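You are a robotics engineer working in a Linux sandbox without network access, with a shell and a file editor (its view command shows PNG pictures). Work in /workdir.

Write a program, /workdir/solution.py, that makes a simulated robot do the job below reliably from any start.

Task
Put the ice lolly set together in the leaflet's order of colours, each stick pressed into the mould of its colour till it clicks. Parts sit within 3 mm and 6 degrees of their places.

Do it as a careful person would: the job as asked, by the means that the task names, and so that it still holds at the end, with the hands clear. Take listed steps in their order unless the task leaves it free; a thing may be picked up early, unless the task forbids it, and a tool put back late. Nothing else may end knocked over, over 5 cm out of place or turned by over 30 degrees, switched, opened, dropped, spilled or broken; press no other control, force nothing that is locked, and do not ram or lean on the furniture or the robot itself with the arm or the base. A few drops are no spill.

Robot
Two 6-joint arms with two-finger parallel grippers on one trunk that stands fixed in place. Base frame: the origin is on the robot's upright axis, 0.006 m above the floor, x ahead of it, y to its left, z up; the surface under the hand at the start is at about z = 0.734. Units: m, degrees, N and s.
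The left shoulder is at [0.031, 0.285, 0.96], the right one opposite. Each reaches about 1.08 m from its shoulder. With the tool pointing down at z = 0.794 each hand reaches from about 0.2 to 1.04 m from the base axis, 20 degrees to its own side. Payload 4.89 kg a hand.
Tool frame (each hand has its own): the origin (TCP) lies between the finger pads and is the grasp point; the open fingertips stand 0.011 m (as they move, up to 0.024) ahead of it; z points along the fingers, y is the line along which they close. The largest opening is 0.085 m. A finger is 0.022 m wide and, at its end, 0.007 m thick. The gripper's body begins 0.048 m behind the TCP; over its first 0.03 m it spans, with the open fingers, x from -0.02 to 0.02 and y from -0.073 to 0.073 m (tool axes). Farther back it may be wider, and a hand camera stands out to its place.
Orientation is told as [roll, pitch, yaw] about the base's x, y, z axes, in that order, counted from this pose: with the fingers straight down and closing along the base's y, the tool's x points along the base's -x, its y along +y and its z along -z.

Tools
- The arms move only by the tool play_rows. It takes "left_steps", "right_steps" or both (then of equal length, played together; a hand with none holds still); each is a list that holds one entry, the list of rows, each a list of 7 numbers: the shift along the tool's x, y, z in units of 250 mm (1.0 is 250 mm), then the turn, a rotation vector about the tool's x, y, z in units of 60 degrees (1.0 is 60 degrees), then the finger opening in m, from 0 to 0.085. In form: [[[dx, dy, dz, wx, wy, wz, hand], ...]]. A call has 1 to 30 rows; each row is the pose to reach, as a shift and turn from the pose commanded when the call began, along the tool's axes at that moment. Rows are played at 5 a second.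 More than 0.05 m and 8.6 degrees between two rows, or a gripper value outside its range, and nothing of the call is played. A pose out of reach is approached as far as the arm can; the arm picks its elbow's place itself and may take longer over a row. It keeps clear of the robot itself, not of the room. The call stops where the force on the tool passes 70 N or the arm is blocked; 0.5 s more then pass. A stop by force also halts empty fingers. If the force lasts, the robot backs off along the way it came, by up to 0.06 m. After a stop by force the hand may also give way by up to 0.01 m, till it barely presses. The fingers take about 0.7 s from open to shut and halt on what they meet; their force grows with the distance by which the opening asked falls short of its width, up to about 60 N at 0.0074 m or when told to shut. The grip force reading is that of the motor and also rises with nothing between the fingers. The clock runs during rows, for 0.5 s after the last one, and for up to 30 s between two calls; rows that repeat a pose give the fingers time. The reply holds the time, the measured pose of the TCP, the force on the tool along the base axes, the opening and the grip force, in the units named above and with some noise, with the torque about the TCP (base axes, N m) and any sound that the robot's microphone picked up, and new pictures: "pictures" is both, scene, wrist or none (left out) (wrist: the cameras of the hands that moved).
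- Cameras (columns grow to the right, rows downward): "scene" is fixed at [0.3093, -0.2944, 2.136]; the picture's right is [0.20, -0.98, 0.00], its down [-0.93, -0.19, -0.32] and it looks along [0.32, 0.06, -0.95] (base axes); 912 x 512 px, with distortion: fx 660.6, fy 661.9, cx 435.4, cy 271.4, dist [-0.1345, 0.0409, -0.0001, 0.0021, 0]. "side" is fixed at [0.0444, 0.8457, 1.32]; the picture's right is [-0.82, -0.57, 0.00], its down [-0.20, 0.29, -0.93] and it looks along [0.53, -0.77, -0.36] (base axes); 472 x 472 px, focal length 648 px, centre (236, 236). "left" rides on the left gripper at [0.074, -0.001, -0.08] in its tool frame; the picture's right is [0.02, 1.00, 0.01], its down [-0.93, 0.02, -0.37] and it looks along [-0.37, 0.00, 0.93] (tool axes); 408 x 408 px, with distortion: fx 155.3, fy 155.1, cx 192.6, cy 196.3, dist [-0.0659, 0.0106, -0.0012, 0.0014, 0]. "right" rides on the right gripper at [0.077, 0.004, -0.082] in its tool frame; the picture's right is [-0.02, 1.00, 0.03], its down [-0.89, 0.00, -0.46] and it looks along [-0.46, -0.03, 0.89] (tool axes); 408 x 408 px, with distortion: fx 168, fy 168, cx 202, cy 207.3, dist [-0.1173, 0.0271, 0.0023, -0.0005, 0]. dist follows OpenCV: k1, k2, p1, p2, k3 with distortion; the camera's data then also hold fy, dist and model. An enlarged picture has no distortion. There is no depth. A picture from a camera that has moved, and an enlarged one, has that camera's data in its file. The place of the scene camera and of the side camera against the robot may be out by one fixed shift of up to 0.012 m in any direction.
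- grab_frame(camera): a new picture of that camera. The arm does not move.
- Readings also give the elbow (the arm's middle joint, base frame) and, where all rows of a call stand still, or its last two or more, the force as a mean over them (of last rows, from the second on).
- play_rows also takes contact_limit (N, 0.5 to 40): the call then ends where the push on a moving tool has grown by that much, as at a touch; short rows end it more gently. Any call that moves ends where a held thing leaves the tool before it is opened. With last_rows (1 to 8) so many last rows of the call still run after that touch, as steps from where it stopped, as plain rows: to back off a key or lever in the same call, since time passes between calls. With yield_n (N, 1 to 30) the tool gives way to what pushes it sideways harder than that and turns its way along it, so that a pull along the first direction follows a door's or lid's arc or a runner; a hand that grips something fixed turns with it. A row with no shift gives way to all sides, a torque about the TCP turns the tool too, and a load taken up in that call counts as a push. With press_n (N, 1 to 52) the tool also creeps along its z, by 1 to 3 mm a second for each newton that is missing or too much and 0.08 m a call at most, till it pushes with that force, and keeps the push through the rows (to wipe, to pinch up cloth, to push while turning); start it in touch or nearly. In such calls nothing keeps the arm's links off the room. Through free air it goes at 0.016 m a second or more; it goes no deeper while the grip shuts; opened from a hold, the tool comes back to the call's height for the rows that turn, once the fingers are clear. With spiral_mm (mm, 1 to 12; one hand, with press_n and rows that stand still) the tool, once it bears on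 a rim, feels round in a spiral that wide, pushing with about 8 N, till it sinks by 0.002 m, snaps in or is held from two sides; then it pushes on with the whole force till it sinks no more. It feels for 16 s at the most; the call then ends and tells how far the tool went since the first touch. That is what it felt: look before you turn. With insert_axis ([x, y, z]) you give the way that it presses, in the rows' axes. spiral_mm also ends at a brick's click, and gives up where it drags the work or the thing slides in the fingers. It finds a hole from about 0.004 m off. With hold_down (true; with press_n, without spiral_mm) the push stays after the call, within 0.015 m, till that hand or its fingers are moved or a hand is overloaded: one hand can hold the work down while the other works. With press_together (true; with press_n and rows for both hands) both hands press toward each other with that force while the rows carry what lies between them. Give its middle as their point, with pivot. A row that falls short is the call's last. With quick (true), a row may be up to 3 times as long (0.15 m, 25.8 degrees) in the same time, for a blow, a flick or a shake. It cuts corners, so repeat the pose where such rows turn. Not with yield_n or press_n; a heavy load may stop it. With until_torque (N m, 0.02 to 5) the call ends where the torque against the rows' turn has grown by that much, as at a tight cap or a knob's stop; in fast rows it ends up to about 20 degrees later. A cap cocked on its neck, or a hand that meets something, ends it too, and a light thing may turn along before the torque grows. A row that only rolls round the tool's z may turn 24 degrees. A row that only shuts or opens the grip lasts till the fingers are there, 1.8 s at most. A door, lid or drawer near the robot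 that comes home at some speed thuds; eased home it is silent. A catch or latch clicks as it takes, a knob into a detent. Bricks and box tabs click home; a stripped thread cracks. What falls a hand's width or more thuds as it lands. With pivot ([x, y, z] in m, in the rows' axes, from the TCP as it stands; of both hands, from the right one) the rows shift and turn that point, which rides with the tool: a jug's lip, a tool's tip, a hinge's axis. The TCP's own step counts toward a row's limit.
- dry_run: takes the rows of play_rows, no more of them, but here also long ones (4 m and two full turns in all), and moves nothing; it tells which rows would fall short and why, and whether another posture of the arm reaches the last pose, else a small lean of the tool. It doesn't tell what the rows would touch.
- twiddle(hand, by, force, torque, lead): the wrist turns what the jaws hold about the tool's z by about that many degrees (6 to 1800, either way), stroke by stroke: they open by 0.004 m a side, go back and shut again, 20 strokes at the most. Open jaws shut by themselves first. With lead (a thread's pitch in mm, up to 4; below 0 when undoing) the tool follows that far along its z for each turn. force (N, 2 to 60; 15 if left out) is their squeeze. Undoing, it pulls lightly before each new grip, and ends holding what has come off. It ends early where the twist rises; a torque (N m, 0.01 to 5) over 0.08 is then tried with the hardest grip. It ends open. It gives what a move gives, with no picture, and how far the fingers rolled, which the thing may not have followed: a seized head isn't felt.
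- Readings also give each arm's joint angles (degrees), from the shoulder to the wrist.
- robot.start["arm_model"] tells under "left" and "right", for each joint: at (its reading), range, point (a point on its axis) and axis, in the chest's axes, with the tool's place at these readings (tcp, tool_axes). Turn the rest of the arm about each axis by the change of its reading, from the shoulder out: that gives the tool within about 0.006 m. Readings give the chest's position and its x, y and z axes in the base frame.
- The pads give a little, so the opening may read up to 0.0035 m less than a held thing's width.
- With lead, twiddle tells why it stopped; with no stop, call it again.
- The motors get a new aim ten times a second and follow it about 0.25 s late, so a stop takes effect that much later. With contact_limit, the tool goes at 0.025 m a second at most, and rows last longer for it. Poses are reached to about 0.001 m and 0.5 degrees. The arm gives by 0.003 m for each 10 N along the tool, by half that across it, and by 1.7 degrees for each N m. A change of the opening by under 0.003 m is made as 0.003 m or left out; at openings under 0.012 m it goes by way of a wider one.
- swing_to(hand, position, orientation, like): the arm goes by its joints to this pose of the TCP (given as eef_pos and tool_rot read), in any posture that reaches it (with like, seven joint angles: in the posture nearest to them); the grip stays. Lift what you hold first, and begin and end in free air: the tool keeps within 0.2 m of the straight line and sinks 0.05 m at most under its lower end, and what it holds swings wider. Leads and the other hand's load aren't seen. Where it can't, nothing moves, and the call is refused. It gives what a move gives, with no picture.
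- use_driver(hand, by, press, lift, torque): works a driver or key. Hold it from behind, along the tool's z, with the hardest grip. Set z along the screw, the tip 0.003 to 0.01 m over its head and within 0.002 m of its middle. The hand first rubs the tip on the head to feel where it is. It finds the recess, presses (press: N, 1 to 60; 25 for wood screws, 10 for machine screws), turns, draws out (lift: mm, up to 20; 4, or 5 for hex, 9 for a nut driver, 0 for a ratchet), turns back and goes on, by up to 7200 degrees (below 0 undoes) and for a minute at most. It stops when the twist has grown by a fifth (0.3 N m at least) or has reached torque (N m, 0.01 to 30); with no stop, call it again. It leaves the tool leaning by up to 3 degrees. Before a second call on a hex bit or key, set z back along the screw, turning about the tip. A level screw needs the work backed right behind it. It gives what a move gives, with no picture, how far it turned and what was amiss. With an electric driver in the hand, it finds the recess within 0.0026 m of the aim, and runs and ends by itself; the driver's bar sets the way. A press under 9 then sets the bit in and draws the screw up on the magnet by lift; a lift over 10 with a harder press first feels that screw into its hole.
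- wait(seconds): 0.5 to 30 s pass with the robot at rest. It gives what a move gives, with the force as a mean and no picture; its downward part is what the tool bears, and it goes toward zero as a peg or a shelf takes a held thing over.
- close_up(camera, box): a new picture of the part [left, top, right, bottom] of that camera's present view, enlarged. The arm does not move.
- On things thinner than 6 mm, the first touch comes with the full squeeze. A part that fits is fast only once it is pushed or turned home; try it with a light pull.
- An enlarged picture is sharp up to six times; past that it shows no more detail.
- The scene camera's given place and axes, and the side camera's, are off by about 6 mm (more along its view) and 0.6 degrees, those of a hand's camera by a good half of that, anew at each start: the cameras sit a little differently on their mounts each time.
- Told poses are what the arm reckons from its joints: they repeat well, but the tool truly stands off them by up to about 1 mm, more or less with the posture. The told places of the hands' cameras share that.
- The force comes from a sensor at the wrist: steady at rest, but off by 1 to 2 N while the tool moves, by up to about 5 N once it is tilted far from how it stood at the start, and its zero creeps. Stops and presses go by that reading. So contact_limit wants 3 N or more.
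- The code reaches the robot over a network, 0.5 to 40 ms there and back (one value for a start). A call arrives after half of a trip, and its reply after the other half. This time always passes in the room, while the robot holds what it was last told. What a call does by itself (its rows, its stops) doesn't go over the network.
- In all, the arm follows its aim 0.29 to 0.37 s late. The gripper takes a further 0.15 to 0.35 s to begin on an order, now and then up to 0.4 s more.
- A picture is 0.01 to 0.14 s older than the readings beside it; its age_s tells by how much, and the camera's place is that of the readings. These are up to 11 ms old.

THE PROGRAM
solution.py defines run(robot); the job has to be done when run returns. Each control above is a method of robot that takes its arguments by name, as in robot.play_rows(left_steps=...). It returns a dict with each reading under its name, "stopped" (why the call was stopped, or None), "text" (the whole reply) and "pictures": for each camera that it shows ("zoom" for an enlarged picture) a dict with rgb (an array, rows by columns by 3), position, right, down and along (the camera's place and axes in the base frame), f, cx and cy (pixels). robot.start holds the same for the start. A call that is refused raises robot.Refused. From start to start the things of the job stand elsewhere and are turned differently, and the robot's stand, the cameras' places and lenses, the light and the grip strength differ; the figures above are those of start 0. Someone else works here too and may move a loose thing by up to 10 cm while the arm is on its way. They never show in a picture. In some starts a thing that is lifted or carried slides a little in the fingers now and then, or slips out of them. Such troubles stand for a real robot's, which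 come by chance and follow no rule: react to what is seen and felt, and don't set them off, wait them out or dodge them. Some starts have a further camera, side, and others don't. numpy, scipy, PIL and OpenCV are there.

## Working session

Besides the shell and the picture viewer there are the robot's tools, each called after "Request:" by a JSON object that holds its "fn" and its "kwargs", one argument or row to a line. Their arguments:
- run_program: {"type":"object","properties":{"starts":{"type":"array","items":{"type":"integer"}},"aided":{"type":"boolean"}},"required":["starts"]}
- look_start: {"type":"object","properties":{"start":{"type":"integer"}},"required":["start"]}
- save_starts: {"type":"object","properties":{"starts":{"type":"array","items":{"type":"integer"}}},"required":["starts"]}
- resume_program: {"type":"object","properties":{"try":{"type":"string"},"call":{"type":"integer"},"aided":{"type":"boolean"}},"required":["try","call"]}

Start 0 reads:
time: 0.0
left_eef_pos: [0.6264, 0.1592, 0.9906]
left_tool_rot: [0.0, 0.0, 0.0]
left_wrist_force: [0.0, 0.0, 0.0]
left_torque: [0.0, 0.0, 0.0]
left_grip_width: 0.0852
left_grip_force: 0.1
left_joint angles: [12.3, 19.0, 0.0, 90.2, 109.3, 90.0, 12.3]
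left_elbow: [0.194, 0.3841, 1.3619]
right_eef_pos: [0.5832, -0.4419, 0.9877]
right_tool_rot: [0.1, 0.0, -0.1]
right_wrist_force: [0.0, 0.0, 0.0]
right_torque: [0.0, 0.0, 0.0]
right_grip_width: 0.0852
right_grip_force: 0.1
right_joint angles: [-17.3, 6.1, 0.0, 106.9, 112.9, 89.9, -17.2]
right_elbow: [0.1052, -0.427, 1.3829]
chest position: [-0.0, 0.0001, 0.96]
chest axes: [[1.0, 0.0, 0.0], [0.0, 1.0, 0.0], [0.0, 0.0, 1.0]]
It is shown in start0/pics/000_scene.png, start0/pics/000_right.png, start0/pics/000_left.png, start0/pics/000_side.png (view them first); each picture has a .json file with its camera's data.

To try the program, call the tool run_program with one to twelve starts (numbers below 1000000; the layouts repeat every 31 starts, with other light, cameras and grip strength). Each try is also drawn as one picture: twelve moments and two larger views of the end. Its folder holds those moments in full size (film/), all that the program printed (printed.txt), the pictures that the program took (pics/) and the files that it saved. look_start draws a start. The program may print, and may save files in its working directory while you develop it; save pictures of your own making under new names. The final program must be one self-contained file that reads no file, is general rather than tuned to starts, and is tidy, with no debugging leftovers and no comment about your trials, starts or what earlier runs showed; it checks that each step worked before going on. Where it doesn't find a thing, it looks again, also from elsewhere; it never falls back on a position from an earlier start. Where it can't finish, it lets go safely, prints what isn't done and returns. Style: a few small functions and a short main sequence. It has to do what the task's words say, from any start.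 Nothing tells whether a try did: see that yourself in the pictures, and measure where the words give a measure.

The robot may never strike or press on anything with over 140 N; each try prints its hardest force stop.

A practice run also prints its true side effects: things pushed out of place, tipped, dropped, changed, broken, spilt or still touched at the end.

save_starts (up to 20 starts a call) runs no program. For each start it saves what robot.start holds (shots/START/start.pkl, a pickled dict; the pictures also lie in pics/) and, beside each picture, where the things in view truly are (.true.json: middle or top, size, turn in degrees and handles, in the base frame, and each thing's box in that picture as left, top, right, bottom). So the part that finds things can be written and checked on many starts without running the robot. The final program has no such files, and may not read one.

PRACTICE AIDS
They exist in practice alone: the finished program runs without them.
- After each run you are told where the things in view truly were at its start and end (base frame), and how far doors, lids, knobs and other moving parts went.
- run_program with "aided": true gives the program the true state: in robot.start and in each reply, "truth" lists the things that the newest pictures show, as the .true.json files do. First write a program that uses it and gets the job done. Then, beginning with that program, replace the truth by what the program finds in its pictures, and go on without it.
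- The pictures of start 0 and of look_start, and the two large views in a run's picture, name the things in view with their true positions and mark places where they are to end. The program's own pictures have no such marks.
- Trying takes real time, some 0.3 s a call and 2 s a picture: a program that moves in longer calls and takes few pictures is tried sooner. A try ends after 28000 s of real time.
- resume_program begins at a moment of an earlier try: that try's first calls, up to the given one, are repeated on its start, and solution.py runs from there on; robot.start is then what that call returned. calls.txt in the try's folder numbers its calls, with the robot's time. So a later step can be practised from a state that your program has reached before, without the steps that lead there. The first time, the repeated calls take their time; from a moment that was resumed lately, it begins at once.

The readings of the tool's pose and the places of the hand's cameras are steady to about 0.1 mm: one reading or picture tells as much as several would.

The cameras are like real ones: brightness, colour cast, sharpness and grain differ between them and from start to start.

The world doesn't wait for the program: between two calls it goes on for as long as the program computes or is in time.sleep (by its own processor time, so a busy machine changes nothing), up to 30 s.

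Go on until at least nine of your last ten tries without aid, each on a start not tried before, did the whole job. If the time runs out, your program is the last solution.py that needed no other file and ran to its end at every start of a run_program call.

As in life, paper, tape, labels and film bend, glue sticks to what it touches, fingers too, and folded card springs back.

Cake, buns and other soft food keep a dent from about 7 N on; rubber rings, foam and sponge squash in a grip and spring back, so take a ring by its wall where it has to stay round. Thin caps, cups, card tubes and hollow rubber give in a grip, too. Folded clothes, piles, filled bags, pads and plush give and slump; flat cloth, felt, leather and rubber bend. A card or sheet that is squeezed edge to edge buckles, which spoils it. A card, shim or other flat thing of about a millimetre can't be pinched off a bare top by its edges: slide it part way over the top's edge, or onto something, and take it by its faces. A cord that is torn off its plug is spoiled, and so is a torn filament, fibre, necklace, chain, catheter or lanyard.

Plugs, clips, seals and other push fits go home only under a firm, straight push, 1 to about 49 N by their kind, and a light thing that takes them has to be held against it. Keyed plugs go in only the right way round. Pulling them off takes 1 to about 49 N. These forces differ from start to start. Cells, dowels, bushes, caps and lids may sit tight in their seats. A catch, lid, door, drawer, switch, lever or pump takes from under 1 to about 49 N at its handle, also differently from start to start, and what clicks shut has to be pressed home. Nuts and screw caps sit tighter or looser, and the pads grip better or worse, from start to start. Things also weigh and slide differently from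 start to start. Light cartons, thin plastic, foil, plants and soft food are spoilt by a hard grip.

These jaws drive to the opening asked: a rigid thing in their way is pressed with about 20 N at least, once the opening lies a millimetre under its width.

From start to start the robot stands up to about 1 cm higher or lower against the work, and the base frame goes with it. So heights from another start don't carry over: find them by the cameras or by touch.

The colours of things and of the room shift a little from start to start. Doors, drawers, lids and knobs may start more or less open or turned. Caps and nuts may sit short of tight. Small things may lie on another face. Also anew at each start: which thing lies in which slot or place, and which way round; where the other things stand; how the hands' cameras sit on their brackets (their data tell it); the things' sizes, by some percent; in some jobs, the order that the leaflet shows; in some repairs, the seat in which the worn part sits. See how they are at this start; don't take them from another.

```bash
cd /workdir; ls -laR . | head -50; for f in start0/pics/*.json; do echo $f; cat $f; echo; done; nproc; free -g; python3 -V
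```

```text
.:
total 16
drwxr-xr-x  4 agent agent 4096 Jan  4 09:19 .
drwxr-xr-x 22 root  root  4096 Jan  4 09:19 ..
drwxr-xr-x  2 agent agent 4096 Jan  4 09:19 pics
drwxr-xr-x  3 agent agent 4096 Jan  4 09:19 start0

./pics:
total 8
drwxr-xr-x 2 agent agent 4096 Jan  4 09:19 .
drwxr-xr-x 4 agent agent 4096 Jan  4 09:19 ..

./start0:
total 12
drwxr-xr-x 3 agent agent 4096 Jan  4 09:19 .
drwxr-xr-x 4 agent agent 4096 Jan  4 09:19 ..
drwxr-xr-x 2 agent agent 4096 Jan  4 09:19 pics

./start0/pics:
total 1632
drwxr-xr-x 2 agent agent   4096 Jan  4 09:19 .
drwxr-xr-x 3 agent agent   4096 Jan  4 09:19 ..
-rw-r--r-- 1 agent agent    277 Jan  1  1970 000_left.json
-rw-r--r-- 1 agent agent 265661 Jan  1  1970 000_left.png
-rw-r--r-- 1 agent agent    277 Jan  1  1970 000_right.json
-rw-r--r-- 1 agent agent 270508 Jan  1  1970 000_right.png
-rw-r--r-- 1 agent agent    276 Jan  1  1970 000_scene.json
-rw-r--r-- 1 agent agent 705754 Jan  1  1970 000_scene.png
-rw-r--r-- 1 agent agent    197 Jan  1  1970 000_side.json
-rw-r--r-- 1 agent agent 393325 Jan  1  1970 000_side.png
start0/pics/000_left.json
{"position": [0.5521, 0.1568, 1.0706], "right": [-0.019, 0.9998, -0.0074], "down": [0.9303, 0.0203, 0.3664], "along": [0.3665, 0.0001, -0.9305], "f": 155.3, "cx": 192.6, "cy": 196.3, "fy": 155.1, "dist": [-0.0659, 0.0106, -0.0012, 0.0014, 0], "model": "radial", "age_s": 0.086}
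start0/pics/000_right.json
{"position": [0.5081, -0.438, 1.0699], "right": [0.0161, 0.9995, -0.0278], "down": [0.8883, -0.0016, 0.4594], "along": [0.459, -0.032, -0.8878], "f": 168.0, "cx": 202.0, "cy": 207.3, "fy": 168.0, "dist": [-0.1173, 0.0271, 0.0023, -0.0005, 0], "model": "radial", "age_s": 0.079}
start0/pics/000_scene.json
{"position": [0.3093, -0.2944, 2.136], "right": [0.1984, -0.9801, 0.0], "down": [-0.9273, -0.1877, -0.3239], "along": [0.3175, 0.0643, -0.9461], "f": 660.6, "cx": 435.4, "cy": 271.4, "fy": 661.9, "dist": [-0.1345, 0.0409, -0.0001, 0.0021, 0], "model": "radial", "age_s": 0.08}
start0/pics/000_side.json
{"position": [0.0444, 0.8457, 1.32], "right": [-0.8212, -0.5707, 0.0], "down": [-0.2044, 0.2941, -0.9337], "along": [0.5328, -0.7667, -0.3582], "f": 648.4, "cx": 236.0, "cy": 236.0, "age_s": 0.089}
2
               total        used        free      shared  buff/cache   available
Mem:               3           0           3           0           0           3
Swap:              0           0           0
Python 3.13.15
```

View /workdir/start0/pics/000_scene.png

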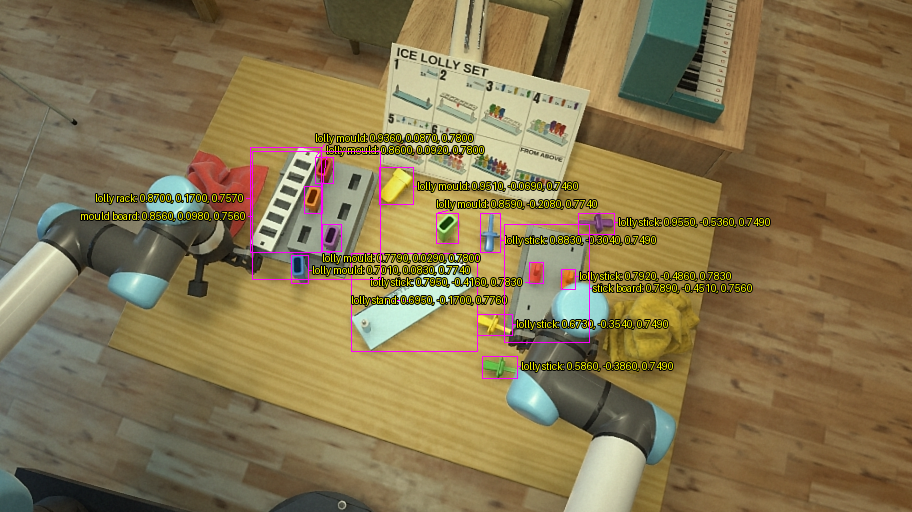

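View /workdir/start0/pics/000_right.png

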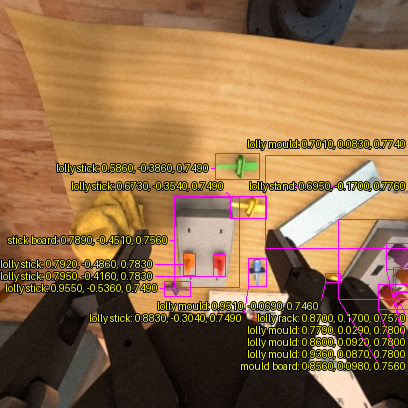

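View /workdir/start0/pics/000_left.png

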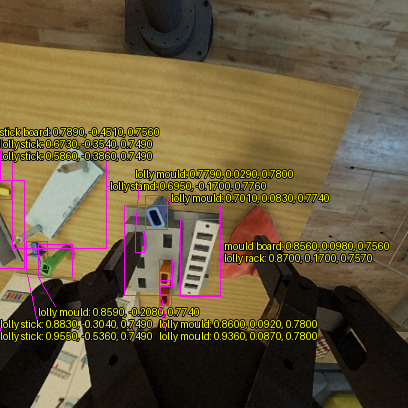

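View /workdir/start0/pics/000_side.png

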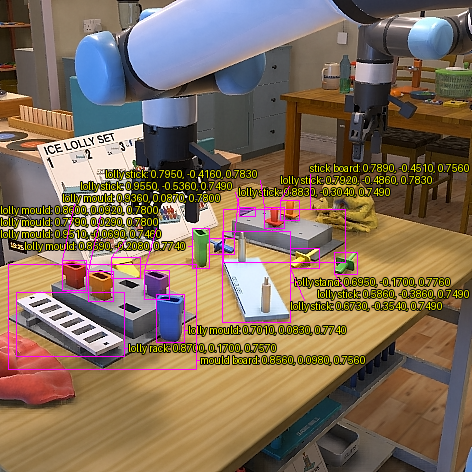

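Request:
{"fn": "save_starts", "kwargs": {
  "starts": [0,1,2,3,4,5,6,7,8,9,10,11,12,13,14,15,16,17,18,19]
}}

```text
shots/0: start.pkl, pics/000_scene.true.json, pics/000_right.true.json, pics/000_left.true.json, pics/000_side.true.json
shots/1: start.pkl, pics/000_scene.true.json, pics/000_right.true.json, pics/000_left.true.json, pics/000_side.true.json
shots/2: start.pkl, pics/000_scene.true.json, pics/000_right.true.json, pics/000_left.true.json, pics/000_side.true.json
shots/3: start.pkl, pics/000_scene.true.json, pics/000_right.true.json, pics/000_left.true.json, pics/000_side.true.json
shots/4: start.pkl, pics/000_scene.true.json, pics/000_right.true.json, pics/000_left.true.json, pics/000_side.true.json
shots/5: start.pkl, pics/000_scene.true.json, pics/000_right.true.json, pics/000_left.true.json, pics/000_side.true.json
shots/6: start.pkl, pics/000_scene.true.json, pics/000_right.true.json, pics/000_left.true.json, pics/000_side.true.json
shots/7: start.pkl, pics/000_scene.true.json, pics/000_right.true.json, pics/000_left.true.json, pics/000_side.true.json
shots/8: start.pkl, pics/000_scene.true.json, pics/000_right.true.json, pics/000_left.true.json, pics/000_side.true.json
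shots/9: start.pkl, pics/000_scene.true.json, pics/000_right.true.json, pics/000_left.true.json, pics/000_side.true.json
shots/10: start.pkl, pics/000_scene.true.json, pics/000_right.true.json, pics/000_left.true.json, pics/000_side.true.json
shots/11: start.pkl, pics/000_scene.true.json, pics/000_right.true.json, pics/000_left.true.json, pics/000_side.true.json
shots/12: start.pkl, pics/000_scene.true.json, pics/000_right.true.json, pics/000_left.true.json, pics/000_side.true.json
shots/13: start.pkl, pics/000_scene.true.json, pics/000_right.true.json, pics/000_left.true.json, pics/000_side.true.json
start 14: the simulator could not run this start; take another
shots/15: start.pkl, pics/000_scene.true.json, pics/000_right.true.json, pics/000_left.true.json, pics/000_side.true.json
shots/16: start.pkl, pics/000_scene.true.json, pics/000_right.true.json, pics/000_left.true.json, pics/000_side.true.json
shots/17: start.pkl, pics/000_scene.true.json, pics/000_right.true.json, pics/000_left.true.json, pics/000_side.true.json
shots/18: start.pkl, pics/000_scene.true.json, pics/000_right.true.json, pics/000_left.true.json, pics/000_side.true.json
shots/19: start.pkl, pics/000_scene.true.json, pics/000_right.true.json, pics/000_left.true.json, pics/000_side.true.json
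```

Request:
{"fn": "look_start", "kwargs": {
  "start": 1
}}

```text
time: 0.0
left_eef_pos: [0.6556, 0.3539, 1.0172]
left_tool_rot: [0.0, 0.0, 0.0]
left_wrist_force: [0.0, 0.0, 0.0]
left_torque: [0.0, 0.0, 0.0]
left_grip_width: 0.0851
left_grip_force: 0.1
left_joint angles: [-6.6, 14.8, 0.0, 91.8, 106.5, 90.0, -6.6]
left_elbow: [0.1689, 0.4252, 1.371]
right_eef_pos: [0.6107, -0.1662, 1.0424]
right_tool_rot: [0.0, 0.1, -0.1]
right_wrist_force: [0.0, 0.0, 0.0]
right_torque: [0.0, 0.0, 0.0]
right_grip_width: 0.0851
right_grip_force: 0.1
right_joint angles: [12.0, 14.9, 0.0, 87.8, 102.6, 90.0, 12.1]
right_elbow: [0.165, -0.3902, 1.371]
chest position: [0.0, -0.0001, 0.9598]
chest axes: [[1.0, -0.0002, 0.0], [0.0002, 1.0, 0.0], [0.0, 0.0, 1.0]]
pictures: runs/002_start1/pics/000_scene.png, runs/002_start1/pics/000_right.png, runs/002_start1/pics/000_left.png, runs/002_start1/pics/000_side.png
```

```bash
cd /workdir; ls shots/0 shots/0/pics; cat shots/0/pics/000_scene.true.json; python3 -c "
import pickle
d=pickle.load(open('shots/0/start.pkl','rb'))
for k,v in d.items():
    if k=='pictures':
        for c,p in v.items(): print(c,{a:(b if a!='rgb' else b.shape) for a,b in p.items()})
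    else: print(k,v)
"; pip list 2>/dev/null; which gcc g++ cc
```

```text
shots/0:
pics
start.pkl

shots/0/pics:
000_left.json
000_left.png
000_left.true.json
000_right.json
000_right.png
000_right.true.json
000_scene.json
000_scene.png
000_scene.true.json
000_side.json
000_side.png
000_side.true.json
{"time_s": 0.0, "things": [{"name": "lolly stand", "centre": [0.695, -0.17, 0.776], "size": [0.276, 0.086, 0.084], "yaw": 135.0, "tilt": 0, "foot_top_z": [0.734, 0.818], "box": [351, 253, 477, 351]}, {"name": "lolly rack", "centre": [0.87, 0.17, 0.757], "size": [0.262, 0.055, 0.008], "yaw": 170.0, "tilt": 0, "foot_top_z": [0.753, 0.761], "box": [250, 147, 321, 252]}, {"name": "lolly mould", "centre": [0.859, -0.208, 0.774], "size": [0.026, 0.045, 0.08], "yaw": -122.0, "tilt": 0, "foot_top_z": [0.734, 0.814], "box": [436, 213, 458, 243]}, {"name": "lolly mould", "centre": [0.951, -0.069, 0.746], "size": [0.026, 0.045, 0.08], "yaw": 153.0, "tilt": 86, "foot_top_z": [0.73, 0.762], "box": [379, 167, 413, 204]}, {"name": "lolly mould", "centre": [0.701, 0.083, 0.774], "size": [0.026, 0.045, 0.08], "yaw": 107.0, "tilt": 0, "foot_top_z": [0.734, 0.814], "box": [291, 255, 308, 283]}, {"name": "lolly mould", "centre": [0.779, 0.029, 0.78], "size": [0.026, 0.045, 0.08], "yaw": 86.0, "tilt": 0, "foot_top_z": [0.74, 0.82], "box": [322, 224, 341, 251]}, {"name": "lolly mould", "centre": [0.86, 0.092, 0.78], "size": [0.026, 0.045, 0.08], "yaw": 86.0, "tilt": 0, "foot_top_z": [0.74, 0.82], "box": [304, 186, 322, 213]}, {"name": "lolly mould", "centre": [0.936, 0.087, 0.78], "size": [0.026, 0.045, 0.08], "yaw": 86.0, "tilt": 0, "foot_top_z": [0.74, 0.82], "box": [315, 157, 333, 183]}, {"name": "lolly stick", "centre": [0.586, -0.386, 0.749], "size": [0.026, 0.045, 0.087], "yaw": 87.0, "tilt":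 104, "foot_top_z": [0.726, 0.772], "box": [482, 356, 517, 378]}, {"name": "lolly stick", "centre": [0.673, -0.354, 0.749], "size": [0.026, 0.045, 0.087], "yaw": 75.0, "tilt": 104, "foot_top_z": [0.726, 0.772], "box": [477, 314, 512, 335]}, {"name": "lolly stick", "centre": [0.883, -0.304, 0.749], "size": [0.026, 0.045, 0.087], "yaw": -174.0, "tilt": 104, "foot_top_z": [0.726, 0.772], "box": [480, 213, 500, 252]}, {"name": "lolly stick", "centre": [0.955, -0.536, 0.749], "size": [0.026, 0.045, 0.087], "yaw": -75.0, "tilt": 104, "foot_top_z": [0.726, 0.772], "box": [578, 213, 614, 234]}, {"name": "lolly stick", "centre": [0.792, -0.486, 0.783], "size": [0.026, 0.045, 0.087], "yaw": -92.0, "tilt": 1, "foot_top_z": [0.74, 0.827], "box": [561, 269, 575, 289]}, {"name": "lolly stick", "centre": [0.795, -0.416, 0.783], "size": [0.026, 0.045, 0.087], "yaw": -92.0, "tilt": 1, "foot_top_z": [0.74, 0.827], "box": [529, 262, 543, 283]}, {"name": "stick board", "centre": [0.789, -0.451, 0.756], "size": [0.143, 0.266, 0.044], "yaw": -92.0, "tilt": 0, "foot_top_z": [0.734, 0.778], "box": [504, 224, 589, 342]}, {"name": "mould board", "centre": [0.856, 0.098, 0.756], "size": [0.228, 0.266, 0.044], "yaw": -94.0, "tilt": 0, "foot_top_z": [0.734, 0.778], "box": [252, 151, 380, 279]}]}stopped None
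text time: 0.0
left_eef_pos: [0.6264, 0.1592, 0.9906]
left_tool_rot: [0.0, 0.0, 0.0]
left_wrist_force: [0.0, 0.0, 0.0]
left_torque: [0.0, 0.0, 0.0]
left_grip_width: 0.0852
left_grip_force: 0.1
left_joint angles: [12.3, 19.0, 0.0, 90.2, 109.3, 90.0, 12.3]
left_elbow: [0.194, 0.3841, 1.3619]
right_eef_pos: [0.5832, -0.4419, 0.9877]
right_tool_rot: [0.1, 0.0, -0.1]
right_wrist_force: [0.0, 0.0, 0.0]
right_torque: [0.0, 0.0, 0.0]
right_grip_width: 0.0852
right_grip_force: 0.1
right_joint angles: [-17.3, 6.1, 0.0, 106.9, 112.9, 89.9, -17.2]
right_elbow: [0.1052, -0.427, 1.3829]
chest position: [-0.0, 0.0001, 0.96]
chest axes: [[1.0, 0.0, 0.0], [0.0, 1.0, 0.0], [0.0, 0.0, 1.0]]
time 0.0
left_eef_pos [0.6264, 0.1592, 0.9906]
left_tool_rot [0.0, 0.0, 0.0]
left_wrist_force [0.0, 0.0, 0.0]
left_torque [0.0, 0.0, 0.0]
left_grip_width 0.0852
left_grip_force 0.1
left_joint angles [12.3, 19.0, 0.0, 90.2, 109.3, 90.0, 12.3]
left_elbow [0.194, 0.3841, 1.3619]
right_eef_pos [0.5832, -0.4419, 0.9877]
right_tool_rot [0.1, 0.0, -0.1]
right_wrist_force [0.0, 0.0, 0.0]
right_torque [0.0, 0.0, 0.0]
right_grip_width 0.0852
right_grip_force 0.1
right_joint angles [-17.3, 6.1, 0.0, 106.9, 112.9, 89.9, -17.2]
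right_elbow [0.1052, -0.427, 1.3829]
chest position [-0.0, 0.0001, 0.96]
chest axes [[1.0, 0.0, 0.0], [0.0, 1.0, 0.0], [0.0, 0.0, 1.0]]
scene {'position': array([ 0.3093, -0.2944,  2.136 ]), 'right': array([ 0.1984, -0.9801,  0.    ]), 'down': array([-0.9273, -0.1877, -0.3239]), 'along': array([ 0.3175,  0.0643, -0.9461]), 'f': 660.6, 'cx': 435.4, 'cy': 271.4, 'fy': 661.9, 'dist': array([-1.345e-01,  4.090e-02, -1.000e-04,  2.100e-03,  0.000e+00]), 'model': 'radial', 'age_s': 0.08, 'rgb': (512, 912, 3)}
right {'position': array([ 0.5081, -0.438 ,  1.0699]), 'right': array([ 0.0161,  0.9995, -0.0278]), 'down': array([ 0.8883, -0.0016,  0.4594]), 'along': array([ 0.459 , -0.032 , -0.8878]), 'f': 168.0, 'cx': 202.0, 'cy': 207.3, 'fy': 168.0, 'dist': array([-0.1173,  0.0271,  0.0023, -0.0005,  0.    ]), 'model': 'radial', 'age_s': 0.079, 'rgb': (408, 408, 3)}
left {'position': array([0.5521, 0.1568, 1.0706]), 'right': array([-0.019 ,  0.9998, -0.0074]), 'down': array([0.9303, 0.0203, 0.3664]), 'along': array([ 3.665e-01,  1.000e-04, -9.305e-01]), 'f': 155.3, 'cx': 192.6, 'cy': 196.3, 'fy': 155.1, 'dist': array([-0.0659,  0.0106, -0.0012,  0.0014,  0.    ]), 'model': 'radial', 'age_s': 0.086, 'rgb': (408, 408, 3)}
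side {'position': array([0.0444, 0.8457, 1.32  ]), 'right': array([-0.8212, -0.5707,  0.    ]), 'down': array([-0.2044,  0.2941, -0.9337]), 'along': array([ 0.5328, -0.7667, -0.3582]), 'f': 648.4, 'cx': 236.0, 'cy': 236.0, 'age_s': 0.089, 'rgb': (472, 472, 3)}
arm_model {'left': {'at': [12.33, 19.05, 0.0, 90.21, 109.29, 90.01, 12.28], 'range': [[-170.0, 170.0], [-95.0, 112.0], [0.0, 0.0], [2.0, 164.0], [-66.0, 273.0], [-170.0, 170.0], [-175.0, 175.0]], 'point': [[0.06, 0.42, 0.0], [0.0305, 0.2852, 0.0], [0.0305, 0.2852, 0.0], [0.194, 0.3835, 0.4017], [0.5555, 0.3045, 0.2724], [0.5284, 0.1804, 0.2724], [0.6262, 0.1591, 0.1725]], 'axis': [[0.0, 0.0, -1.0], [0.2135, 0.9769, 0.0], [0.0, 0.0, 0.0], [0.2135, 0.9769, 0.0], [-0.2135, -0.9769, 0.0], [0.9769, -0.2135, 0.0006], [-0.0006, -0.0001, 1.0]], 'slides': [False, False, False, False, False, False, False], 'tcp': [0.6263, 0.1591, 0.0305], 'tool_axes': [[-1.0, 0.0008, -0.0006], [0.0008, 1.0, 0.0001], [0.0006, 0.0001, -1.0]]}, 'right': {'at': [-17.25, 6.1, 0.0, 106.85, 112.95, 89.92, -17.18], 'range': [[-170.0, 170.0], [-95.0, 112.0], [0.0, 0.0], [2.0, 164.0], [-66.0, 273.0], [-170.0, 170.0], [-175.0, 175.0]], 'point': [[0.06, -0.42, 0.0], [0.1009, -0.2882, 0.0], [0.1009, -0.2882, 0.0], [0.1052, -0.4267, 0.4226], [0.4499, -0.5338, 0.2697], [0.4876, -0.4125, 0.2697], [0.5831, -0.442, 0.1697]], 'axis': [[0.0, 0.0, 1.0], [0.2966, 0.955, 0.0], [0.0, 0.0, 0.0], [0.2966, 0.955, 0.0], [-0.2966, -0.955, 0.0], [-0.955, 0.2966, 0.0], [0.0004, 0.0013, -1.0]], 'slides': [False, False, False, False, False, False, False], 'tcp': [0.5832, -0.4418, 0.0277], 'tool_axes': [[-1.0, 0.0013, -0.0004], [0.0013, 1.0, 0.0014], [0.0004, 0.0013, -1.0]]}}which: no gcc in (/usr/local/sbin:/usr/local/bin:/usr/sbin:/usr/bin:/sbin:/bin)
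which: no g++ in (/usr/local/sbin:/usr/local/bin:/usr/sbin:/usr/bin:/sbin:/bin)
which: no cc in (/usr/local/sbin:/usr/local/bin:/usr/sbin:/usr/bin:/sbin:/bin)
```

View /workdir/runs/002_start1/pics/000_scene.png

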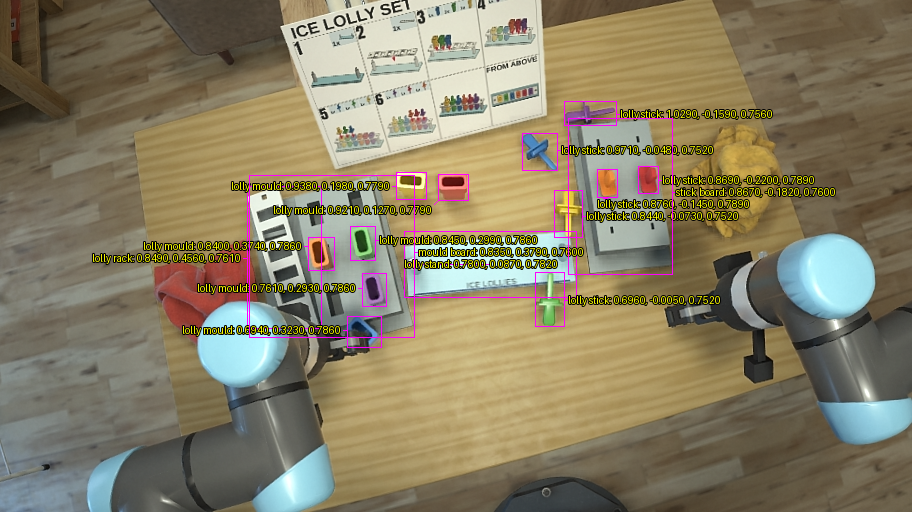

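Request:
{"fn": "save_starts", "kwargs": {
  "starts": [20,21,22,23,24,25,26,27,28,29,30,45,31,32,33,34,35,36,37,38]
}}

```text
shots/20: start.pkl, pics/000_scene.true.json, pics/000_right.true.json, pics/000_left.true.json, pics/000_side.true.json
shots/21: start.pkl, pics/000_scene.true.json, pics/000_right.true.json, pics/000_left.true.json, pics/000_side.true.json
shots/22: start.pkl, pics/000_scene.true.json, pics/000_right.true.json, pics/000_left.true.json, pics/000_side.true.json
shots/23: start.pkl, pics/000_scene.true.json, pics/000_right.true.json, pics/000_left.true.json, pics/000_side.true.json
shots/24: start.pkl, pics/000_scene.true.json, pics/000_right.true.json, pics/000_left.true.json, pics/000_side.true.json
shots/25: start.pkl, pics/000_scene.true.json, pics/000_right.true.json, pics/000_left.true.json, pics/000_side.true.json
shots/26: start.pkl, pics/000_scene.true.json, pics/000_right.true.json, pics/000_left.true.json, pics/000_side.true.json
shots/27: start.pkl, pics/000_scene.true.json, pics/000_right.true.json, pics/000_left.true.json, pics/000_side.true.json
shots/28: start.pkl, pics/000_scene.true.json, pics/000_right.true.json, pics/000_left.true.json, pics/000_side.true.json
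shots/29: start.pkl, pics/000_scene.true.json, pics/000_right.true.json, pics/000_left.true.json, pics/000_side.true.json
shots/30: start.pkl, pics/000_scene.true.json, pics/000_right.true.json, pics/000_left.true.json, pics/000_side.true.json
shots/45: start.pkl, pics/000_scene.true.json, pics/000_right.true.json, pics/000_left.true.json, pics/000_side.true.json
shots/31: start.pkl, pics/000_scene.true.json, pics/000_right.true.json, pics/000_left.true.json, pics/000_side.true.json
shots/32: start.pkl, pics/000_scene.true.json, pics/000_right.true.json, pics/000_left.true.json, pics/000_side.true.json
shots/33: start.pkl, pics/000_scene.true.json, pics/000_right.true.json, pics/000_left.true.json, pics/000_side.true.json
shots/34: start.pkl, pics/000_scene.true.json, pics/000_right.true.json, pics/000_left.true.json, pics/000_side.true.json
shots/35: start.pkl, pics/000_scene.true.json, pics/000_right.true.json, pics/000_left.true.json, pics/000_side.true.json
shots/36: start.pkl, pics/000_scene.true.json, pics/000_right.true.json, pics/000_left.true.json, pics/000_side.true.json
shots/37: start.pkl, pics/000_scene.true.json, pics/000_right.true.json, pics/000_left.true.json, pics/000_side.true.json
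shots/38: start.pkl, pics/000_scene.true.json, pics/000_right.true.json, pics/000_left.true.json, pics/000_side.true.json
```

```bash
cd /workdir; mkdir -p dev v; python3 -c "
import numpy, scipy, cv2, PIL; print(numpy.__version__, scipy.__version__, cv2.__version__, PIL.__version__)
import pkgutil; print([m.name for m in pkgutil.iter_modules() if 'site-packages' in str(m.module_finder.path)])"
cat > dev/tile.py <<'E'
import cv2, numpy as np, sys
def tile(ims, cols):
    h=max(i.shape[0] for i in ims); w=max(i.shape[1] for i in ims)
    rows=(len(ims)+cols-1)//cols
    out=np.zeros((rows*h,cols*w,3),np.uint8)
    for k,i in enumerate(ims):
        out[k//cols*h:k//cols*h+i.shape[0],k%cols*w:k%cols*w+i.shape[1]]=i
    return out
if __name__=='__main__':
    out=sys.argv[1]; cols=int(sys.argv[2]); sc=float(sys.argv[3])
    ims=[]
    for f in sys.argv[4:]:
        i=cv2.imread(f); i=cv2.resize(i,None,fx=sc,fy=sc,interpolation=cv2.INTER_AREA if sc<1 else cv2.INTER_CUBIC)
        cv2.putText(i,f[-28:],(3,12),0,0.4,(0,255,255),1); ims.append(i)
    cv2.imwrite(out,tile(ims,cols))
E
python3 dev/tile.py v/a.jpg 2 1 shots/{2,3,4,5,6,7}/pics/000_scene.png
python3 - <<'E'
import pickle,json,glob,os
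for s in sorted(int(os.path.basename(p)) for p in glob.glob('shots/*')):
    d=pickle.load(open(f'shots/{s}/start.pkl','rb'))
    p=d['pictures']
    print(s,[(c,p[c]['rgb'].shape[:2],p[c]['f']) for c in p],p['scene']['position'].round(2))
E
```

```text
2.3.5 1.16.1 4.12.0 12.3.0
['OpenGL', 'PIL', 'absl', 'etils', 'fsspec', 'glfw', 'importlib_resources', 'mujoco', 'numpy', 'scipy', 'typing_extensions', 'zipp']
0 [('scene', (512, 912), 660.6), ('right', (408, 408), 168.0), ('left', (408, 408), 155.3), ('side', (472, 472), 648.4)] [ 0.31 -0.29  2.14]
1 [('scene', (512, 912), 597.8), ('right', (408, 408), 177.3), ('left', (408, 408), 152.1), ('side', (472, 472), 461.7)] [0.6  0.16 1.84]
2 [('scene', (512, 912), 634.9), ('right', (408, 408), 144.1), ('left', (408, 408), 154.1), ('side', (472, 472), 594.9)] [0.53 0.01 1.8 ]
3 [('scene', (512, 912), 639.2), ('right', (408, 408), 205.3), ('left', (408, 408), 174.3), ('side', (472, 472), 648.4)] [0.57 0.11 1.83]
4 [('scene', (512, 912), 536.0), ('right', (408, 408), 163.8), ('left', (408, 408), 182.2), ('side', (472, 472), 574.3)] [0.67 0.23 1.8 ]
5 [('scene', (512, 912), 456.9), ('right', (408, 408), 158.1), ('left', (408, 408), 200.8), ('side', (472, 472), 419.0)] [ 0.53 -0.22  1.75]
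6 [('scene', (512, 912), 586.0), ('right', (408, 408), 179.7), ('left', (408, 408), 155.4), ('side', (472, 472), 481.7)] [0.6  0.14 1.79]
7 [('scene', (512, 912), 647.6), ('right', (408, 408), 162.2), ('left', (408, 408), 153.7), ('side', (472, 472), 408.6)] [ 0.4  -0.02  1.77]
8 [('scene', (512, 912), 597.7), ('right', (408, 408), 174.9), ('left', (408, 408), 156.7), ('side', (472, 472), 634.5)] [0.61 0.19 1.79]
9 [('scene', (512, 912), 557.5), ('right', (408, 408), 153.6), ('left', (408, 408), 170.5), ('side', (472, 472), 532.1)] [0.56 0.19 1.82]
10 [('scene', (512, 912), 557.5), ('right', (408, 408), 194.9), ('left', (408, 408), 191.6), ('side', (472, 472), 568.2)] [0.52 0.15 1.79]
11 [('scene', (512, 912), 590.9), ('right', (408, 408), 176.3), ('left', (408, 408), 174.5), ('side', (472, 472), 485.5)] [ 0.57 -0.25  1.81]
12 [('scene', (512, 912), 556.7), ('right', (408, 408), 152.9), ('left', (408, 408), 193.9), ('side', (472, 472), 400.3)] [0.54 0.02 1.82]
13 [('scene', (512, 912), 601.3), ('right', (408, 408), 160.8), ('left', (408, 408), 186.4), ('side', (472, 472), 450.8)] [0.48 0.04 1.75]
15 [('scene', (512, 912), 592.0), ('right', (408, 408), 169.9), ('left', (408, 408), 176.3), ('side', (472, 472), 445.0)] [0.47 0.06 1.81]
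16 [('scene', (512, 912), 489.0), ('right', (408, 408), 180.3), ('left', (408, 408), 233.7), ('side', (472, 472), 429.4)] [ 0.85 -0.1   1.79]
17 [('scene', (512, 912), 570.4), ('right', (408, 408), 152.7), ('left', (408, 408), 173.9), ('side', (472, 472), 435.6)] [ 0.44 -0.01  1.77]
18 [('scene', (512, 912), 486.5), ('right', (408, 408), 200.1), ('left', (408, 408), 155.1), ('side', (472, 472), 458.5)] [0.47 0.11 1.78]
19 [('scene', (512, 912), 607.1), ('right', (408, 408), 169.5), ('left', (408, 408), 166.1), ('side', (472, 472), 616.0)] [ 0.51 -0.3   1.95]
20 [('scene', (512, 912), 461.7), ('right', (408, 408), 165.5), ('left', (408, 408), 160.5), ('side', (472, 472), 414.2)] [ 0.59 -0.05  1.76]
21 [('scene', (512, 912), 589.1), ('right', (408, 408), 167.7), ('left', (408, 408), 161.3), ('side', (472, 472), 469.6)] [0.58 0.22 1.79]
22 [('scene', (512, 912), 615.9), ('right', (408, 408), 163.6), ('left', (408, 408), 179.4), ('side', (472, 472), 539.7)] [0.49 0.44 1.81]
23 [('scene', (512, 912), 528.1), ('right', (408, 408), 160.9), ('left', (408, 408), 157.5), ('side', (472, 472), 432.2)] [0.52 0.09 1.8 ]
24 [('scene', (512, 912), 464.9), ('right', (408, 408), 207.5), ('left', (408, 408), 172.7), ('side', (472, 472), 486.4)] [0.58 0.02 1.77]
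25 [('scene', (512, 912), 641.2), ('right', (408, 408), 161.6), ('left', (408, 408), 159.4), ('side', (472, 472), 465.8)] [ 0.5  -0.04  1.78]
26 [('scene', (512, 912), 660.6), ('right', (408, 408), 195.3), ('left', (408, 408), 167.7), ('side', (472, 472), 514.8)] [ 0.45 -0.15  1.8 ]
27 [('scene', (512, 912), 609.0), ('right', (408, 408), 227.6), ('left', (408, 408), 149.2), ('side', (472, 472), 648.4)] [0.57 0.12 1.82]
28 [('scene', (512, 912), 626.6), ('right', (408, 408), 160.6), ('left', (408, 408), 173.3), ('side', (472, 472), 455.2)] [0.56 0.05 1.8 ]
29 [('scene', (512, 912), 586.3), ('right', (408, 408), 176.9), ('left', (408, 408), 166.0), ('side', (472, 472), 468.7)] [ 0.5  -0.17  1.75]
30 [('scene', (512, 912), 634.9), ('right', (408, 408), 149.7), ('left', (408, 408), 149.9), ('side', (472, 472), 648.4)] [0.51 0.39 2.03]
31 [('scene', (512, 912), 632.0), ('right', (408, 408), 167.4), ('left', (408, 408), 168.4), ('side', (472, 472), 526.9)] [ 0.49 -0.12  1.83]
32 [('scene', (512, 912), 634.9), ('right', (408, 408), 179.0), ('left', (408, 408), 172.0), ('side', (472, 472), 648.4)] [0.41 0.11 2.16]
33 [('scene', (512, 912), 527.7), ('right', (408, 408), 148.2), ('left', (408, 408), 159.4), ('side', (472, 472), 548.2)] [0.65 0.1  1.8 ]
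34 [('scene', (512, 912), 610.6), ('right', (408, 408), 166.3), ('left', (408, 408), 140.3), ('side', (472, 472), 521.3)] [0.57 0.09 1.84]
35 [('scene', (512, 912), 572.6), ('right', (408, 408), 201.3), ('left', (408, 408), 169.3), ('side', (472, 472), 488.5)] [ 0.54 -0.12  1.76]
36 [('scene', (512, 912), 523.4), ('right', (408, 408), 189.7), ('left', (408, 408), 163.9), ('side', (472, 472), 648.4)] [ 0.42 -0.08  1.74]
37 [('scene', (512, 912), 654.1), ('right', (408, 408), 147.1), ('left', (408, 408), 149.4), ('side', (472, 472), 417.7)] [0.48 0.23 2.11]
38 [('scene', (512, 912), 641.2), ('right', (408, 408), 156.1), ('left', (408, 408), 174.2), ('side', (472, 472), 387.9)] [ 0.53 -0.02  1.81]
45 [('scene', (512, 912), 485.8), ('right', (408, 408), 168.0), ('left', (408, 408), 155.6), ('side', (472, 472), 496.5)] [0.52 0.12 1.78]
```

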